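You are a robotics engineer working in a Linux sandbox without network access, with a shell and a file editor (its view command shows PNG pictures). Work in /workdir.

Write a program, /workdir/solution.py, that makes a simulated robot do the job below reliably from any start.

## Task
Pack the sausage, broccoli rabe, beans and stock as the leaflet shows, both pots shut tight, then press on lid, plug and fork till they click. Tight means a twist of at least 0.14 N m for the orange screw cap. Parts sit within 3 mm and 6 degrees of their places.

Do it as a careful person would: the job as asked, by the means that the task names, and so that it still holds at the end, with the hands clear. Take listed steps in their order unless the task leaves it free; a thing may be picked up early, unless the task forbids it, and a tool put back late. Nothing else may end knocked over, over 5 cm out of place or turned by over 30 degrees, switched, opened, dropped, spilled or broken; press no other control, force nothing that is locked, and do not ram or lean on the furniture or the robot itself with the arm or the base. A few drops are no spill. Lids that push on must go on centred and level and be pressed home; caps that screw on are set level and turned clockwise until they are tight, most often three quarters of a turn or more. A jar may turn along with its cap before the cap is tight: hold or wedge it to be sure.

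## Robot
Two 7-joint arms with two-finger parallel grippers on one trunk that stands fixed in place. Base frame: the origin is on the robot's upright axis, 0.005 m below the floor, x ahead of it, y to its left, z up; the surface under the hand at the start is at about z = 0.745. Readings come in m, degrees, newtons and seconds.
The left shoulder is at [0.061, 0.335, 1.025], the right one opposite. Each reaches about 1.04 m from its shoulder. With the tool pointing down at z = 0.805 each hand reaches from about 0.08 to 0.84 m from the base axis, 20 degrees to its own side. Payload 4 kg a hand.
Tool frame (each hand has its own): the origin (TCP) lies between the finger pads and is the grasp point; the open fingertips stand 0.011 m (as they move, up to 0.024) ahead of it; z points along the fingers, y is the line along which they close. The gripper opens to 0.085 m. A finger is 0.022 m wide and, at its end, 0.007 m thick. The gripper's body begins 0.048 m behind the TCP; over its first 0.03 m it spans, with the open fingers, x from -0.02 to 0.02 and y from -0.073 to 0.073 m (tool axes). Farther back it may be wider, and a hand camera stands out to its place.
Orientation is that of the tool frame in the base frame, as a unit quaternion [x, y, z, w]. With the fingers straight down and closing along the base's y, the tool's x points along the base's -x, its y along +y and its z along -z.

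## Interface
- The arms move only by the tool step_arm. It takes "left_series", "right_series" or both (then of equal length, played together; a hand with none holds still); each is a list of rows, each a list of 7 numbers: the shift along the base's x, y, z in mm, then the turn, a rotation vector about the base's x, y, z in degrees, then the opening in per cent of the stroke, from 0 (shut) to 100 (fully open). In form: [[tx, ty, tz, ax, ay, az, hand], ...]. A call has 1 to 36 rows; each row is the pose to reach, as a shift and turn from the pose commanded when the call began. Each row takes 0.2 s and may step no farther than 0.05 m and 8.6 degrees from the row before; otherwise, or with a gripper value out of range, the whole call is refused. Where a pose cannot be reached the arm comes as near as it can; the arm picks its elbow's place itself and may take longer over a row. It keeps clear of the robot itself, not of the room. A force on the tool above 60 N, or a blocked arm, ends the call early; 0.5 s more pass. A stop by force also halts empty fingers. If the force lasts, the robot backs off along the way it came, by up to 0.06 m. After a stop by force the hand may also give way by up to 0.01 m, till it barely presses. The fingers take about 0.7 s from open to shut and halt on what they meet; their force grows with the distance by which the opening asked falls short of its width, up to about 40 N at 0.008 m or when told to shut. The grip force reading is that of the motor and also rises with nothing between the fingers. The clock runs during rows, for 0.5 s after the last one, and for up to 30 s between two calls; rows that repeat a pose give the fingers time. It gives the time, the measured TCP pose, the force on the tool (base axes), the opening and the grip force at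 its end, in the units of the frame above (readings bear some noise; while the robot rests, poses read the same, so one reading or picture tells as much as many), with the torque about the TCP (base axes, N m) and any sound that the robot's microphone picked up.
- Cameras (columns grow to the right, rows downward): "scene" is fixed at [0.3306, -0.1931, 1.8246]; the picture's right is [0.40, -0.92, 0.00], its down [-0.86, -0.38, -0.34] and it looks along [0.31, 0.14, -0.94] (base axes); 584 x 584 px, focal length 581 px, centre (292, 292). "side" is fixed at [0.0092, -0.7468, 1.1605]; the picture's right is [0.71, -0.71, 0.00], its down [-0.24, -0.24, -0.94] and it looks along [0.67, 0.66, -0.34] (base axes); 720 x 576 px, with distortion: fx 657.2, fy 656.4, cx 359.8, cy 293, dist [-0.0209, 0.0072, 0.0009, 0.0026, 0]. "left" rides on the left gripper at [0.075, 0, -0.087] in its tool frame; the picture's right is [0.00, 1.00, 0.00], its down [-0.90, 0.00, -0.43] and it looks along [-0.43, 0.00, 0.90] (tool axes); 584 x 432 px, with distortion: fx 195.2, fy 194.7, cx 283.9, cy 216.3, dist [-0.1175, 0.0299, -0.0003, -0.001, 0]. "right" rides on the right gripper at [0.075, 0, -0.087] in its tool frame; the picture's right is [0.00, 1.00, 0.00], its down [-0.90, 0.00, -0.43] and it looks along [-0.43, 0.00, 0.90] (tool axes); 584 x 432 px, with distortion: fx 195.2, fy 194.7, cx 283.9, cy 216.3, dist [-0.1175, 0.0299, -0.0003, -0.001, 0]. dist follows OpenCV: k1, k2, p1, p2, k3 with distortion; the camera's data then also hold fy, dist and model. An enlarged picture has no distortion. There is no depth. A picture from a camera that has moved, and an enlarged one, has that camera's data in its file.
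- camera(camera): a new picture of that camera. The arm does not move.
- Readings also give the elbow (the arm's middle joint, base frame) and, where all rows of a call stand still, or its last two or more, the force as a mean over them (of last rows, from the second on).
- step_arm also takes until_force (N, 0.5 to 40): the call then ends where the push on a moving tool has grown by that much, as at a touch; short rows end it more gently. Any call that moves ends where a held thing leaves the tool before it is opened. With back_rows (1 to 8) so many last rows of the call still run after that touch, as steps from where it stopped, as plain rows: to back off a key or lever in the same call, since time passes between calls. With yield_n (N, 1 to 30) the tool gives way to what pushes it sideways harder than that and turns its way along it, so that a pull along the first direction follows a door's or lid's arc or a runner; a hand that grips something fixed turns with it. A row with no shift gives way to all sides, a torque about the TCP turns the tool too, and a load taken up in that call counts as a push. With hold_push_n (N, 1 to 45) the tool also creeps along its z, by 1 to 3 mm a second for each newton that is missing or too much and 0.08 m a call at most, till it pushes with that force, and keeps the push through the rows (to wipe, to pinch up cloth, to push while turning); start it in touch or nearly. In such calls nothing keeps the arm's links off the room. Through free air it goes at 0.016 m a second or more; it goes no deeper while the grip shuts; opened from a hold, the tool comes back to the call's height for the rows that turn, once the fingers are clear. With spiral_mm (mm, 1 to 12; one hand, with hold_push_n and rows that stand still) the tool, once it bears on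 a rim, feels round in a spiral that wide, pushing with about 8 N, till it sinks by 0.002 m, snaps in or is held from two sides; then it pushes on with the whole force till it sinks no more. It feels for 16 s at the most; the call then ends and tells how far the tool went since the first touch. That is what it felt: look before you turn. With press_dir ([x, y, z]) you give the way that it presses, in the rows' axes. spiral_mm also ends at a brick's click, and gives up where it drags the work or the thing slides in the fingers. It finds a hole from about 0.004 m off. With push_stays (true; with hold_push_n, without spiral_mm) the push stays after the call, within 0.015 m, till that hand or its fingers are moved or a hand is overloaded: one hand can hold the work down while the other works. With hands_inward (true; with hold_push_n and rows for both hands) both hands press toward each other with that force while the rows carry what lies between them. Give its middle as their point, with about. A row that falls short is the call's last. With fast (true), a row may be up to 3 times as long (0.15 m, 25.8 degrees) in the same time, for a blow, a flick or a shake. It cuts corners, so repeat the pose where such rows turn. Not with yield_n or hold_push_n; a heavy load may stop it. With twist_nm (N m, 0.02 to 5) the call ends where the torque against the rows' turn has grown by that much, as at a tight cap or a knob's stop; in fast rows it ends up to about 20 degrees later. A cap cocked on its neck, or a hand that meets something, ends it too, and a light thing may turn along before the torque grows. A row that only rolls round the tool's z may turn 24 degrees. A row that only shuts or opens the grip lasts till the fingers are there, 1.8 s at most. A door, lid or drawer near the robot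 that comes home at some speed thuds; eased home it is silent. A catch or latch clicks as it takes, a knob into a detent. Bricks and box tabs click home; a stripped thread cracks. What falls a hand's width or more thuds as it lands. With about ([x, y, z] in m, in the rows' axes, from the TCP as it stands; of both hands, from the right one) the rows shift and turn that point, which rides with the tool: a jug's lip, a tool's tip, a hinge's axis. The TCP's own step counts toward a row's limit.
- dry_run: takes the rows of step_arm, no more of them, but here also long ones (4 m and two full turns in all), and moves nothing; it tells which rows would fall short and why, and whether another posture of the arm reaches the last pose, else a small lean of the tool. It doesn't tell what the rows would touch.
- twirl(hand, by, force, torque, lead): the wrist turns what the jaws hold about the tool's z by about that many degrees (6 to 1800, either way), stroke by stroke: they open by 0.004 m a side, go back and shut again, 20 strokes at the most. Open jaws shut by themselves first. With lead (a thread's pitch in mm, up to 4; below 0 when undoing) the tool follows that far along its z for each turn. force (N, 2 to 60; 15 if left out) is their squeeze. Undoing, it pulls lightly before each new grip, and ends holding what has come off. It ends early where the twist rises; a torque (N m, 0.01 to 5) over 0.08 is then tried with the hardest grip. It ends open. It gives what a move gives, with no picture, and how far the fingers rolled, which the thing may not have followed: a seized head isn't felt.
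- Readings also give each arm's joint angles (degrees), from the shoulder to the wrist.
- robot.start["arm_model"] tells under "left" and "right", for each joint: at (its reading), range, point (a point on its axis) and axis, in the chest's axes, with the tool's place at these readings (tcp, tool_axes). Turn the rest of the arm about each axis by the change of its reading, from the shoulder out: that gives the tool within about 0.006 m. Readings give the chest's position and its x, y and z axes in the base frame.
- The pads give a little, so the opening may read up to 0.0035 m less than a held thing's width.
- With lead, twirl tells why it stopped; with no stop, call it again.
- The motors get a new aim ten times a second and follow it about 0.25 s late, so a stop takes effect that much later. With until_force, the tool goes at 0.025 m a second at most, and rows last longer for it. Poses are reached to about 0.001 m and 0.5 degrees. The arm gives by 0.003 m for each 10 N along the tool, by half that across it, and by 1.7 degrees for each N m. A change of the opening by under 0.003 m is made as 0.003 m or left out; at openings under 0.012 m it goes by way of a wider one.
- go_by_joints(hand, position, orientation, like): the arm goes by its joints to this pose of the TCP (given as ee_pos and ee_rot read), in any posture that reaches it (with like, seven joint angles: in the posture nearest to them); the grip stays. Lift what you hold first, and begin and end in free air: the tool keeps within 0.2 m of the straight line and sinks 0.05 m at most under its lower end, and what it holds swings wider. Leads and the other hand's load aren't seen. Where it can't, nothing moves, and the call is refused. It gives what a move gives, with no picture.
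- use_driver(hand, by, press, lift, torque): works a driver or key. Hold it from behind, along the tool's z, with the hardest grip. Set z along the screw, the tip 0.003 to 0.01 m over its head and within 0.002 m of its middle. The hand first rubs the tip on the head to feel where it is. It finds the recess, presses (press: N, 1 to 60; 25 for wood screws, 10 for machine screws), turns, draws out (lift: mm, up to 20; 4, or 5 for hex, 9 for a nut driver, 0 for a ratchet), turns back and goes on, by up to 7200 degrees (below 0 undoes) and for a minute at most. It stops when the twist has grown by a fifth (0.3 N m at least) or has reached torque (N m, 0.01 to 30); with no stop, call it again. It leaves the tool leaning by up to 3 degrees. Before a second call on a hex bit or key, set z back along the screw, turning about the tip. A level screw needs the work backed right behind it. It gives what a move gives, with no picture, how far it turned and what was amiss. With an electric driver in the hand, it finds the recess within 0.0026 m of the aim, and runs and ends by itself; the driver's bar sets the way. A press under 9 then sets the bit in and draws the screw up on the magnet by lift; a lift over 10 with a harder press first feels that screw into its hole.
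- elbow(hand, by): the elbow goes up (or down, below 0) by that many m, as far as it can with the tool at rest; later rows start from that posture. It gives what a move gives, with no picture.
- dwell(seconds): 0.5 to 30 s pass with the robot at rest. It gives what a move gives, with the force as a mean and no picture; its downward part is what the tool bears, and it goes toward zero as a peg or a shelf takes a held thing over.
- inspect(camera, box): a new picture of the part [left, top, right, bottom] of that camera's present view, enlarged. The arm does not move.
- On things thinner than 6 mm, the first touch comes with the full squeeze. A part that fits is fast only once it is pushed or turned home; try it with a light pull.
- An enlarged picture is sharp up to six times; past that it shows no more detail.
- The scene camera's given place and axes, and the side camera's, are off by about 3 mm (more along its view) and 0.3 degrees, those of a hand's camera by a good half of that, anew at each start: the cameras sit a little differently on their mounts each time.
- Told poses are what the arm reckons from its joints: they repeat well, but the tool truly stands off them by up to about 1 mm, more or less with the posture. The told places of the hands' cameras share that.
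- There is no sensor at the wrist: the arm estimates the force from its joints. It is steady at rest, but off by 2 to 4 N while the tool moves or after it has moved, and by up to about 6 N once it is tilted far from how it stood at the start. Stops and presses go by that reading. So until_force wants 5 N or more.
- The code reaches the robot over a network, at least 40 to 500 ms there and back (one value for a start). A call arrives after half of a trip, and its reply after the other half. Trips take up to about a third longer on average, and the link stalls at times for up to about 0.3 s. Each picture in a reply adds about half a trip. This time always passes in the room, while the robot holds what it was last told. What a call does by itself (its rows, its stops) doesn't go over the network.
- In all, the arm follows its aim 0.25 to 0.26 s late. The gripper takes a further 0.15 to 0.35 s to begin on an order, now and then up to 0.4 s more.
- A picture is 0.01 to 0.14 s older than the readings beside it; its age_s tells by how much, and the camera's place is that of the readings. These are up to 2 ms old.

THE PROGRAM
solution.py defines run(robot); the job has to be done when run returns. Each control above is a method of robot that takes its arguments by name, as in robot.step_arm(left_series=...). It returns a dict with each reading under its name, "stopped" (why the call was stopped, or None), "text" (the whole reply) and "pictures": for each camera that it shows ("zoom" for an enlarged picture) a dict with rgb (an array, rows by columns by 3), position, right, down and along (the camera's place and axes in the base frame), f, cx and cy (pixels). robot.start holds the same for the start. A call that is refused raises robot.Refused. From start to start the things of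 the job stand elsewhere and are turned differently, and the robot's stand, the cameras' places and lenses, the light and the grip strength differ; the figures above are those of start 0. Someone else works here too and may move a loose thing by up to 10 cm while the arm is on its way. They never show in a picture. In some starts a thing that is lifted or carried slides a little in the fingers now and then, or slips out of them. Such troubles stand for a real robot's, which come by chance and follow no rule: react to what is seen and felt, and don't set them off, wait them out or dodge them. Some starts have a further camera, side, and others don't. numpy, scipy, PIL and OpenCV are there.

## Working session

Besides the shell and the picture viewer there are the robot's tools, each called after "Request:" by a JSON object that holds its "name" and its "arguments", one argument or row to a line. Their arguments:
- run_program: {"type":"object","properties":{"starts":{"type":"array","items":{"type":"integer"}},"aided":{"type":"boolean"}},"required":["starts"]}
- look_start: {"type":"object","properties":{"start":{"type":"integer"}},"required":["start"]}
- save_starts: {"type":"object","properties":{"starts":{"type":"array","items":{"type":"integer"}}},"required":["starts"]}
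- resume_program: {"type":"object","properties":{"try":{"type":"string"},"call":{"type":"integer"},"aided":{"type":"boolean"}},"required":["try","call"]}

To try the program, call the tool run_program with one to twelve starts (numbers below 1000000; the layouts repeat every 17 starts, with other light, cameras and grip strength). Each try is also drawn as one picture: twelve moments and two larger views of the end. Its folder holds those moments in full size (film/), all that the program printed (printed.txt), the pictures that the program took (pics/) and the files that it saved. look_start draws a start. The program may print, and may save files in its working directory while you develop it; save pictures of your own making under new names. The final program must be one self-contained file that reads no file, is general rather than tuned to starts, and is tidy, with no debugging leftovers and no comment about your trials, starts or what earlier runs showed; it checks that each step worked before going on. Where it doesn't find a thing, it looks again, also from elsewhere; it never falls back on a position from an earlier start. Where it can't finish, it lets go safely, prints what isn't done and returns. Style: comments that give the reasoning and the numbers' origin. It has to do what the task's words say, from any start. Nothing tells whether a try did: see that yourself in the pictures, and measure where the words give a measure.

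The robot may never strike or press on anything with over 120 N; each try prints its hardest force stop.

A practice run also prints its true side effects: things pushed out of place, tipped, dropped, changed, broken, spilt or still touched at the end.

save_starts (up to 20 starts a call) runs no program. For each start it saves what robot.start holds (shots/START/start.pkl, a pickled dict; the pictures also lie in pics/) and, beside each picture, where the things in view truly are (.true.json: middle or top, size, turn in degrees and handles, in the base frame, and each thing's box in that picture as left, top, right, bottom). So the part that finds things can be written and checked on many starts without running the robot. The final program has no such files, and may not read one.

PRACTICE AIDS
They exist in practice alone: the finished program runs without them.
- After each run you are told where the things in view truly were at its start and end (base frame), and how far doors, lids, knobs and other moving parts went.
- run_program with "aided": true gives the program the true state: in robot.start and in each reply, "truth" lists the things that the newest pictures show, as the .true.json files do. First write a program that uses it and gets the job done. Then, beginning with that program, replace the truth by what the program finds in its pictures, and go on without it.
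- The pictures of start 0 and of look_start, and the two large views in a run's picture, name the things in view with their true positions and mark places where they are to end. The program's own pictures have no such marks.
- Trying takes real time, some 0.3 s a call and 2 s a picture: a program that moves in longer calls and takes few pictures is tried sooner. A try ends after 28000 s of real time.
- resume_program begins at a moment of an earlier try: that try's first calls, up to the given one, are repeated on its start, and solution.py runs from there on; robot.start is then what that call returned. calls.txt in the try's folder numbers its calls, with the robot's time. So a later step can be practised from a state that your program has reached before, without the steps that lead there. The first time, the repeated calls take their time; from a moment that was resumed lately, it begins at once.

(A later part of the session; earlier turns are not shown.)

View /workdir/runs/023_start3/film.png

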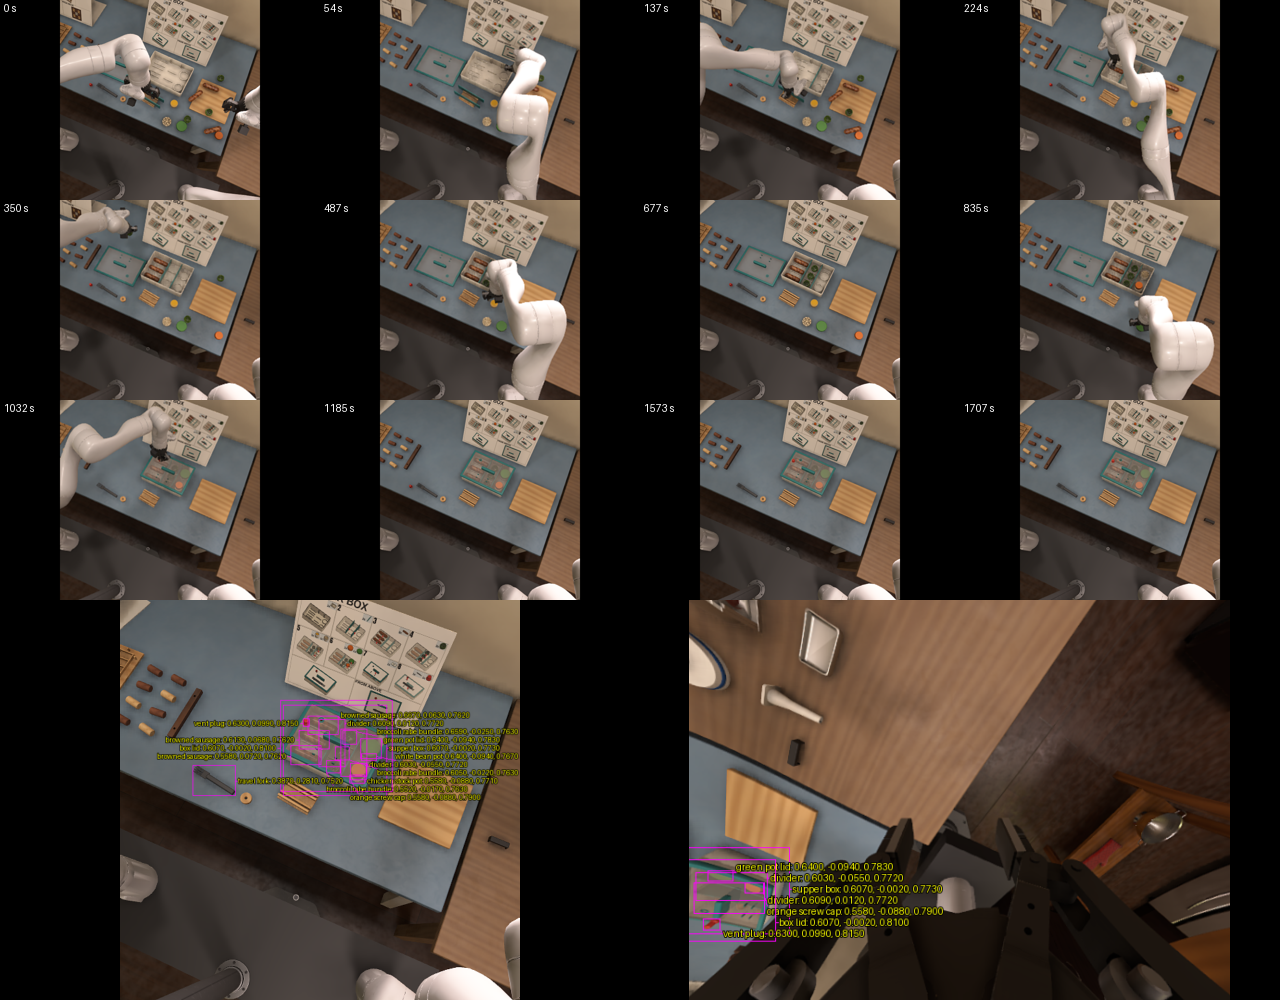

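```bash
cd /workdir && wc -l src/* && cat src/10_geometry* src/20_parts* src/30_arm*
```

```text
  128 src/10_geometry.py
  219 src/20_parts.py
  239 src/30_arm.py
  140 src/40_view.py
  211 src/50_fit.py
  369 src/60_bench.py
  587 src/70_job.py
 1893 total
"""Pack the supper box as its leaflet shows.

Order: dividers, sausages, broccoli rabe, both pots, the pots' lids, then the box lid, plug and
fork. Every part goes the same way: it is found by colour and shape, its outline is fitted in
close pictures of a hand camera, a grip is planned that suits both its spot and its place, it is
measured again in the fingers, set down by feel, and looked at once the fingers are off it.

Units are millimetres, degrees and newtons. A pose is a 4 x 4 matrix.
"""
import contextlib
import copy
import itertools
import re
from dataclasses import dataclass
from functools import cached_property, lru_cache

import cv2
import numpy as np
from scipy.spatial.transform import Rotation


class Setback(Exception):
    """A step did not go as planned; it may be tried again after a fresh look."""


# ------------------------------------------------------------------------------------ geometry

inv = np.linalg.inv
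norm = np.linalg.norm


def shift(x=0.0, y=0.0, z=0.0):
    pose = np.eye(4)
    pose[:3, 3] = x, y, z
    return pose


def turn(x=0.0, y=0.0, z=0.0):
    """The pose that turns by this rotation vector."""
    pose = np.eye(4)
    pose[:3, :3] = cv2.Rodrigues(np.radians(np.array([x, y, z], float)))[0]
    return pose


def apply(pose, points):
    return np.asarray(points, float) @ pose[:3, :3].T + pose[:3, 3]


def moved(pose, by):
    """The pose shifted by by[:3] and turned about its own origin by by[3:], in base axes."""
    out = turn(*by[3:]) @ pose
    out[:3, 3] = pose[:3, 3] + by[:3]
    return out


def between(start, end):
    """The shift and turn that take one pose to another: the inverse of moved."""
    spin = Rotation.from_matrix(end[:3, :3] @ start[:3, :3].T).as_rotvec(degrees=True)
    return np.r_[end[:3, 3] - start[:3, 3], spin]


def apart(one, other):
    """The distance between two poses as seen from above."""
    return norm(one[:2, 3] - other[:2, 3])


def wrap(angle, period=360):
    return (angle + period / 2) % period - period / 2


def heading(vector):
    return np.degrees(np.arctan2(vector[..., 1], vector[..., 0]))


def lean(axis):
    """The level rotation vector that tips the vertical onto this axis."""
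    across = np.array([-axis[1], axis[0], 0.0])
    return across / max(norm(across), 1e-9) * np.degrees(np.arctan2(norm(across), axis[2]))


def tilt(pose):
    return norm(lean(pose[:3, 2]))


def levelled(pose):
    return moved(pose, np.r_[0, 0, 0, -lean(pose[:3, 2])])


def grid(xs, ys, zs):
    return np.array(list(itertools.product(xs, ys, zs)), float)


def rings(*levels, at=(0, 0), count=64):
    """Points round the z axis, one circle for each (radius, height)."""
    angle = np.linspace(0, 2 * np.pi, count, endpoint=False)
    return np.vstack([np.c_[at[0] + radius * np.cos(angle), at[1] + radius * np.sin(angle),
                            np.full(count, height)] for radius, height in levels])


def slab(half_x, half_y, corner, *heights):
    """Points round a rectangle with rounded corners, at each height."""
    circles = rings(*[(corner, height) for height in heights], count=12)
    return np.vstack([circles + [x * (half_x - corner), y * (half_y - corner), 0]
                      for x in (-1, 1) for y in (-1, 1)])


def block(xs, ys, zs, corner=0.0):
    """A solid: middle, half sizes and the radius of its upright edges."""
    ends = np.array([xs, ys, zs], float)
    return np.r_[ends.mean(1), np.ptp(ends, axis=1) / 2, corner]


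def drum(radius, zs, at=(0, 0)):
    return block(at[0] + np.array([-radius, radius]), at[1] + np.array([-radius, radius]), zs,
                 radius)


def distance(points, solids):
    """From each point to the nearest of the solids; below zero inside one."""
    solids = np.asarray(solids)
    corner = solids[:, 6]
    beyond = np.abs(points[:, None] - solids[:, :3]) - solids[:, 3:6]

    def joined(a, b):
        return np.hypot(np.maximum(a, 0), np.maximum(b, 0)) + np.minimum(np.maximum(a, b), 0)

    level = joined(beyond[..., 0] + corner, beyond[..., 1] + corner) - corner
    return joined(level, beyond[..., 2]).min(1)
# --------------------------------------------------------------------------------------- parts

@dataclass(frozen=True)
class Colour:
    """A wedge in the plane of log(red / green) and log(blue / green). Shade and gloss move a
    colour along the ray from grey, so the wedge lies on that ray. Light is log(green) against
    the table's. The figures are read off pictures of the parts."""
    hue: float
    strength: tuple
    light: tuple = (-9, 9)
    spread: float = 0.1
    gloss: float = 0.0      # how much paler it may be where a lamp is mirrored in it

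    def match(self, tones):
        cos, sin = np.cos(np.radians(self.hue)), np.sin(np.radians(self.hue))
        along = tones[..., 0] * cos + tones[..., 1] * sin
        across = np.abs(tones[..., 1] * cos - tones[..., 0] * sin)
        width = 0.05 + self.spread * np.abs(along)
        palest = self.strength[0] - self.gloss * np.clip(tones[..., 2] * 4 - 1.2, 0, 1)
        inside = np.minimum.reduce([along - palest, self.strength[1] - along,
                                    width - across]) / (0.8 * width)
        lit = np.minimum(tones[..., 2] - self.light[0], self.light[1] - tones[..., 2]) / 0.3
        return np.float32(np.clip(0.5 + np.minimum(inside, lit), 0, 1))


BLUE = Colour(146, (0.065, 0.24))
CREAM = Colour(297, (0.02, 0.28), (-0.8, 9))
PAPER = Colour(300, (0.02, 0.17), (-0.5, 9))
WOOD = Colour(303, (0.28, 0.85), (-0.45, 9))
TEAL = Colour(188, (0.22, 1.3), spread=0.25)
BROWN = Colour(322, (0.32, 0.85), (-1.4, 0.2))
LEAF = Colour(257, (0.19, 2.0), (-9, 0.35), spread=0.2)
BEIGE = Colour(296, (0.15, 0.45), (-0.7, 9))
YELLOW = Colour(285, (0.30, 1.6), gloss=0.16)
GREEN = Colour(234, (0.30, 1.3))
ORANGE = Colour(307, (0.60, 1.7))
RED = Colour(352, (0.45, 1.6), spread=0.15)
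GREY = Colour(146, (-0.06, 0.06), (-9, -0.1))
DARK = Colour(300, (-1, 1), (-9, -0.1), spread=2)


@dataclass(frozen=True, eq=False)
class Edge:
    """The outline of some convex pieces taken together. The colour lies inside it, or round it
    for a 'window'. A 'rim' is brighter than what lies outside it. A 'line' is brighter than both
    sides, and too faint to get near by. A 'tangle' is full of edges, so only its colour tells
    where it ends."""
    colour: Colour
    pieces: list
    sort: str = "body"


@dataclass(frozen=True, eq=False)
class Kind:
    """A sort of thing, with its origin under its middle. All sizes are measured in pictures."""
    name: str
    edges: list
    solids: list
    period: int = 0         # the turn after which it looks the same again; 0 if it is round
    rough: float = 0.2      # how far its outline may stray from the model
    marks: list = None      # edges that tell its two ends apart

    @cached_property
    def points(self):
        return np.vstack([piece for edge in self.edges for piece in edge.pieces])

    @cached_property
    def shell(self):
        """Points all round the solids, no more than some 15 mm apart."""
        points = []
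        for x, y, z, half_x, half_y, half_z, corner in self.solids[:5]:
            loop = cv2.convexHull(np.float32(slab(half_x, half_y, corner, 0)[:, :2]))[:, 0]
            for a, b in zip(loop, np.roll(loop, -1, axis=0)):
                for at in np.linspace(a, b, int(norm(b - a) / 15) + 1, endpoint=False):
                    points += [(x + at[0], y + at[1], z + up * half_z) for up in (-1, 1)]
        return np.array(points)

    @cached_property
    def bounds(self):
        solids = np.array(self.solids)
        return (solids[:, :3] - solids[:, 3:6]).min(0), (solids[:, :3] + solids[:, 3:6]).max(0)

    @property
    def tips(self):
        """Whether its outline tells how it is tipped about its length, and about its width."""
        return self not in (SAUSAGE, FORK, DIVIDER, BUNDLE), self is not BUNDLE

    @property
    def height(self):
        return self.bounds[1][2]


def capsule(radius, half_length):
    levels = [(radius * np.cos(angle), end * (half_length - radius + radius * np.sin(angle)))
              for end in (-1, 1) for angle in np.radians([0, 20, 40, 60, 80])]
    return apply(turn(y=90), rings(*levels, count=24))


# The box's x points to its pot end and its y to the bean side; the lid's axes are the same.
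LANES = (-54, 0, 54)
SLOTS = (-14.9, 52.6)
BEAN_RING, STOCK_RING, VENT = (88.8, 40), (88.8, -42), (-70, 45)
FLOOR, RIM, LID_TOP = 4.0, 56.0, 60.7

WALLS = ([block((-126, 126), (y * 85.2, y * 88), (0, RIM)) for y in (-1, 1)]
         + [block((x * 123.2, x * 126), (-88, 88), (0, RIM)) for x in (-1, 1)])
FITTINGS = ([block((-106, -34), (lane + y * 14.3, lane + y * 16.7), (0, 13))
             for lane in LANES for y in (-1, 1)]
< truncated lines 288-342 >
...eld."""
    tip: float              # height of the fingertips over the part's foot
    width: float            # what the jaws read on it
    squeeze: float          # the opening asked for; food dents from 7 N, and 2 mm short gives 6
    free: float             # the least opening that lets it go
    shifts: tuple = (0,)    # where along the part the fingers may take it, the best first
    pitch: float = 45       # how far the hand may lean when it puts the part in its place
    drops: tuple = (0,)     # from how high it may be let go, where the fingers lack room


HOLDS = {
    DIVIDER: Hold(26, 3, 0, 12, (0, -25, 25)),
    SAUSAGE: Hold(7, 24, 22, 29, (0, -12, 12, -24, 24), drops=(0, 3, 5, 7, 10, 14)),
    BUNDLE: Hold(15, 37.5, 35, 42, drops=(0, 2, 4, 7)),
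    BEANS: Hold(24, 50, 46, 55, pitch=30),
    STOCK: Hold(33, 34, 29, 41, pitch=30),
    POT_LID: Hold(3, 57, 52, 61, pitch=30),
    CAP: Hold(3, 41.5, 35, 46, pitch=20),
    LID: Hold(15.5, 13, 0, 22),
    PLUG: Hold(9.5, 13, 0, 20),
    FORK: Hold(2.5, 13, 0, 20, (-20,)),     # there the fingers come down between the clips
    BOX: Hold(38, 2, 0, 12, (18,)),         # by a long wall, between the dividers
}


@dataclass(frozen=True, eq=False)
class Place:
    """Where a part ends, in the box's axes."""
    kind: Kind
    pose: np.ndarray
    proud: float = 3.0      # how much higher it may stand once it has entered its seat
    push: float = 0.0       # the first push on a part that clicks home


# The leaflet's steps in their order. Within a step the order is free.
STEPS = [
    [Place(DIVIDER, shift(x, 0, FLOOR) @ turn(z=90)) for x in SLOTS],
    [Place(SAUSAGE, shift(-70, lane, FLOOR)) for lane in LANES],
    [Place(BUNDLE, shift(18.8, lane, FLOOR)) for lane in LANES],
    [Place(BEANS, shift(*BEAN_RING, FLOOR)), Place(STOCK, shift(*STOCK_RING, FLOOR))],
    [Place(POT_LID, shift(*BEAN_RING, 30), 4.5, 18), Place(CAP, shift(*STOCK_RING, 37.5), 6.5)],
    [Place(LID, shift(z=LID_TOP - 12.7), 4.5, 30)],
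    [Place(PLUG, shift(*VENT, LID_TOP - 3.5), 2.5, 20)],
    [Place(FORK, shift(10, -52, LID_TOP), 6.0, 22)],
]
PLACES = [place for step in STEPS for place in step]

# From close by a camera often sees only the box's long sides; the dividers then fix the rest.
DIVIDED_BOX = Kind("box", BOX.edges + [Edge(TEAL, [apply(place.pose, DIVIDER.points)])
                                       for place in STEPS[0]], BOX.solids, 360)

HOVER = 60.0        # the hand looks at a part, and comes down on it, from this far above
CAP_START = 40.0    # the cap's first turn, in the jaws; there is no room for them to go round
ON_CAP = 18.0       # the opening at which both fingertips stand on the cap's top
STRAY = 45.0        # how far the box may end from where it stood; the task allows 50
NEAR_ENOUGH = 0.8   # share of the allowed offset; the rest is for the error in measuring it
TIGHT = 0.16        # N m; the task asks for 0.14
# ---------------------------------------------------------------------------------------- arms

DOWN = turn(x=180)          # fingers straight down, camera toward +x
STROKE = 85.0
PAD_HALF = 11.0             # half a finger's width
PAD_THICK = 7.5
WRIST = 309.6               # from the wrist's centre to the TCP, by the arm model
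SPAN = (252.0, 729.0)       # shoulder to wrist with the elbow just inside its range of 2..145
TWIST_LIMIT = 160.0         # the last joint stops at 175
BEND_LIMIT = 108.0          # the wrist bends to 117
UPPER_ARM, FOREARM = 420.8, 314.3


def tip_ahead(gap):
    """How far the fingertips stand ahead of the TCP: they swing on 57.5 mm links, from 11 mm
    when open to 24 mm when shut."""
    return np.sqrt(57.5 ** 2 - (gap / 2 - 5.7) ** 2) - 33.0


def hand_pieces(gap):
    """The corners of the gripper's convex pieces in the tool frame, as its camera shows them:
    a pad, its narrower back, and the knuckle that flares out from 38 mm above the tip."""
    tip, inner = tip_ahead(gap), gap / 2
    finger = [grid((-PAD_HALF, PAD_HALF), (inner, inner + PAD_THICK), (tip, tip - 37.5)),
              grid((-7.5, 7.5), (inner + PAD_THICK, inner + 13.3), (tip - 6.5, tip - 38)),
              np.vstack([grid((-13.5, 13.5), (inner + 2, inner + 13.3), [tip - 38]),
                         grid((-13.5, 13.5), (inner + 2, inner + 31.5), [tip - 48])]),
              np.vstack([grid((-20, 20), (inner + 2, inner + 31.5), [tip - 48]),
                         grid((-20, 20), (5, max(63, inner + 31.5)), [-80])])]
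    return finger + [piece * [1, -1, 1] for piece in finger] + [
        grid((-20, 20), (-40, 40), (-48, -80))]


@lru_cache(maxsize=None)
def hand_points(gap):
    """Points on the hand for clearance checks: close enough on the fingers that no rib of the
    box fits between two of them, sparser on the palm, the wrist and the camera."""
    points = []
    for piece in hand_pieces(gap):
        for a, b in itertools.combinations(range(8), 2):
            if a ^ b in (1, 2, 4):
                low = min(piece[a, 2], piece[b, 2]) > tip_ahead(gap) - 49
                count = int(norm(piece[a] - piece[b]) / (3.5 if low else 12)) + 2
                points.append(np.linspace(piece[a], piece[b], count))
    camera = grid((-23, 0, 23), (-23, 0, 23), (2, -26))
    points += [rings((40, -78), (48, -130), (48, -190), (48, -250), count=10),
               apply(shift(75, 0, -87) @ turn(y=-25.5), camera)]
    return np.unique(np.vstack(points).round(2), axis=0)


class Arm:
    """One arm. It keeps the commanded pose, because rows count from that and not from the
    measured one."""

    def __init__(self, robot, side):
        self.robot, self.side = robot, side
        self.reading = robot.start
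        self.aim, self.opening = self.pose, min(self.gap, STROKE)
        self.clicks = 0
        self.outward = outward = 1 if side == "left" else -1
        self.shoulder = np.array([60.0, 330.0 * outward, 1024.7])
        # Beside the trunk the arm hides nothing of the table from the scene camera.
        self.home = shift(250, 650 * outward, 1000) @ turn(z=60 * outward) @ DOWN

    def read(self, name):
        return np.array(self.reading[f"{self.side}_{name}"], float)

    @property
    def pose(self):
        pose = shift(*self.read("ee_pos") * 1000)
        pose[:3, :3] = Rotation.from_quat(self.read("ee_rot")).as_matrix()
        return pose

    @property
    def gap(self):
        return float(self.read("finger_gap")) * 1000

    @property
    def force(self):
        return self.read("wrist_force")

    def twist(self, poses):
        """The tool's turn against the line from the shoulder: near enough the last joint's."""
        yaw = np.arctan2(poses[..., 1, 0] + poses[..., 0, 1], poses[..., 0, 0] - poses[..., 1, 1])
        return wrap(np.degrees(yaw) - heading(poses[..., :3, 3] - self.shoulder))

    def polar(self, pose):
        """Azimuth, radius and height about the shoulder, then the tool's lean and twist."""
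        offset = pose[:2, 3] - self.shoulder[:2]
        tipped = lean(apply(turn(z=-heading(offset)), -pose[:3, 2]))
        return np.r_[heading(offset), norm(offset), pose[2, 3], tipped[:2], self.twist(pose)]

    def from_polar(self, azimuth, radius, height, lean_x, lean_y, twist):
        return (shift(*self.shoulder[:2]) @ turn(z=azimuth) @ shift(radius, 0, height)
                @ turn(lean_x, lean_y) @ turn(z=twist) @ DOWN)

    def wrist(self, poses):
        return poses[..., :3, 3] - WRIST * poses[..., :3, 2] - self.shoulder

    def reaches(self, poses, rise=0.0, spare=0.0):
        """Whether each pose, and the one that much above it, can be had with the elbow up."""
        wrist = self.wrist(poses)
        spans = norm([wrist, wrist + [0, 0, rise]], axis=-1)
        span = np.clip(spans[0], *SPAN)[..., None]
        along = wrist / span
        up = np.array([0, 0, 1.0]) - along[..., 2:] * along
        cos = (FOREARM ** 2 + span ** 2 - UPPER_ARM ** 2) / (2 * FOREARM * span)
        forearm = cos * along - np.sqrt(1 - cos ** 2) * up / norm(up, axis=-1, keepdims=True)
        return (((spans > SPAN[0] + spare) & (spans < SPAN[1] - spare)).all(0)
                & ((forearm * poses[..., :3, 2]).sum(-1) > np.cos(np.radians(BEND_LIMIT)))
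                & (np.abs(self.twist(poses)) < TWIST_LIMIT - spare))

    def within_reach(self, pose):
        """The pose, drawn level toward the shoulder or away from it as far as the arm needs."""
        wrist = self.wrist(pose)
        span = np.clip(norm(wrist), SPAN[0] + 2, SPAN[1] - 2)
        level = np.sqrt(span ** 2 - wrist[2] ** 2)
        return shift(*wrist[:2] * (level / norm(wrist[:2]) - 1)) @ pose

    def follow(self, poses, **guards):
        """Goes through the poses, one row each. False if it was stopped on the way."""
        for first in range(0, len(poses), 24):      # keeps a call's turn under half a circle
            some = poses[first:first + 24]
            rows = [[*map(float, between(self.aim, pose)), float(self.opening / STROKE * 100)]
                    for pose in some]
            self.reading = self.robot.step_arm(**{f"{self.side}_series": rows}, **guards)
            text = self.reading["text"]
            self.clicks += bool(re.search("^heard.*(snap|click)", text, re.MULTILINE))
            if self.reading["stopped"] or "out of reach" in text:
                self.aim = self.pose
                return False
            self.aim = some[-1]
        return True

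    def line(self, goal, step=15.0, rest=1, **guards):
        """Goes straight to the goal and rests there for some rows, as the arm follows late."""
        way = between(self.aim, goal)
        count = int(max(norm(way[:3]) / step, norm(way[3:]) / 7)) + 1
        poses = [moved(self.aim, way * (row + 1) / count) for row in range(count)]
        return self.follow(poses + [goal] * rest, **guards)

    def route(self, goal, height, inward=0.0):
        """Poses up to the height, round the shoulder and down to the goal, bowed inward by that
        much. Going by azimuth and twist keeps the last joint off its stop; starting and ending
        softly keeps open pots calm."""
        start, end = self.polar(self.aim), self.polar(goal)
        if abs(start[5]) > 140 and start[5] * self.outward * self.read("joint angles")[6] > 0:
            start[5] -= 360 * np.sign(start[5])     # the joint is wound the other way round
        corners = np.array([start, start, end, end])
        corners[1:3, 2] = np.maximum(corners[1:3, 2], height)
        poses = []
        for a, b, bow in zip(corners, corners[1:], (0, inward, 0)):
            way = b - a
            length = norm([np.radians(way[0]) * max(a[1], b[1]), abs(way[1]) + np.pi * bow, way[2]])
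            angle = abs(way[0] + way[5]) + norm(way[3:5]) + abs(way[0]) * np.radians(
                max(norm(a[3:5]), norm(b[3:5])))
            if length > 0.5 or angle > 0.2:
                speed = np.convolve(np.ones(int(max(length / 40, angle / 6.5)) + 1), np.ones(3))
                for share in np.cumsum(speed) / speed.sum():
                    polar = a + way * share
                    polar[1] -= bow * np.sin(np.pi * share)
                    poses.append(self.within_reach(self.from_polar(*polar)))
        return poses + [goal] * 2

    def lower(self, goal, slow):
        """Straight down to the goal or to a touch, the last stretch at 7 mm a second so that the
        touch is gentle. 6 N is just above what the force reading strays by."""
        near = shift(z=slow) @ goal
        count = max(int((self.aim[2, 3] - near[2, 3]) / 5), 0)
        poses = [moved(self.aim, between(self.aim, near) * (row + 1) / count)
                 for row in range(count)]
        heights = np.arange(0, min(slow, self.aim[2, 3] - goal[2, 3]), 1.4)[::-1]
        return self.follow(poses + [shift(z=z) @ goal for z in heights] + [goal], until_force=6.0)

    def rise(self, by):
        return self.line(self.within_reach(shift(z=by) @ self.aim))

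    def loaded(self, force):
        """The aim that makes the tool, now just touching, push down with about that force.
        The arm gives by 1 mm for each newton at 870 mm from the shoulder and less nearer in. It
        also gives outward; aiming a third as far inward keeps the box from sliding."""
        azimuth, radius = self.polar(self.aim)[:2]
        depth = force * radius / 870
        return shift(*apply(turn(z=azimuth), [-0.33 * depth, 0, -depth])) @ self.aim

    def push(self, force):
        """Pushes what the jaws hold down, then eases off where it has got to."""
        start = self.aim
        self.line(self.loaded(force), step=4)
        self.line(shift(z=min(self.pose[2, 3] - start[2, 3], 0)) @ start, step=8)

    def press(self, force):
        """One push, too short for the arm to take itself for blocked, and back to a bare touch."""
        start, way = self.aim, between(self.aim, self.loaded(force))
        shares = (0.15, 0.35, 0.55, 0.8, 1, 1, 0.6, 0.3, 0.1, 0)
        if not self.follow([moved(start, way * share) for share in shares]):
            self.line(start)

    def jaws(self, gap):
        """Sets the opening and waits for the fingers, which may begin up to 0.75 s late."""
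        if abs(gap - self.opening) < 0.1:
            return
        self.opening = gap
        self.follow([self.aim] * 3)
        for _ in range(4):
            before = self.gap
            if abs(before - gap) < 1 and self.read("gripper_force") < 3:
                break
            self.follow([self.aim])
            if abs(self.gap - before) < 0.4:
                break

    def grip(self, hold):
        """Shuts the jaws on a part no harder than it needs: a bundle is up to 2 mm narrower one
        way than another. The jaws make no step under 3 mm, so each new try starts from open."""
        for tighter in (0, 1.2, 2.4) if hold.squeeze else (0,):
            if tighter:
                self.jaws(hold.free)
            self.jaws(hold.squeeze - tighter)
            if self.read("gripper_force") > 3.5:
                break
        return self.holds(hold)

    def holds(self, hold):
        return max(hold.width - 3, 1) < self.gap < hold.width + 5.5 and self.read("gripper_force") > 2

    def raise_elbow(self):
        """Turning the tool lets the elbow sink sideways; the reach checks assume it is up."""
        if abs(self.read("joint angles")[2]) > 20 and apart(self.aim, self.home) > 20:
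            self.reading = self.robot.elbow(hand=self.side, by=0.3)

    def unwind(self):
        """At home: back to the plain posture, shoulder forward and elbow up. A move by the joints
        swings the hand about, so it is made nowhere else."""
        self.reading = self.robot.go_by_joints(
            hand=self.side, position=(self.home[:3, 3] / 1000).tolist(),
            orientation=Rotation.from_matrix(self.home[:3, :3]).as_quat().tolist(),
            like=[-60.0 * self.outward, 11.0, 0.0, 103.0, 0.0, 66.0, 0.0])
        self.aim = self.pose if self.reading["stopped"] else self.home
```

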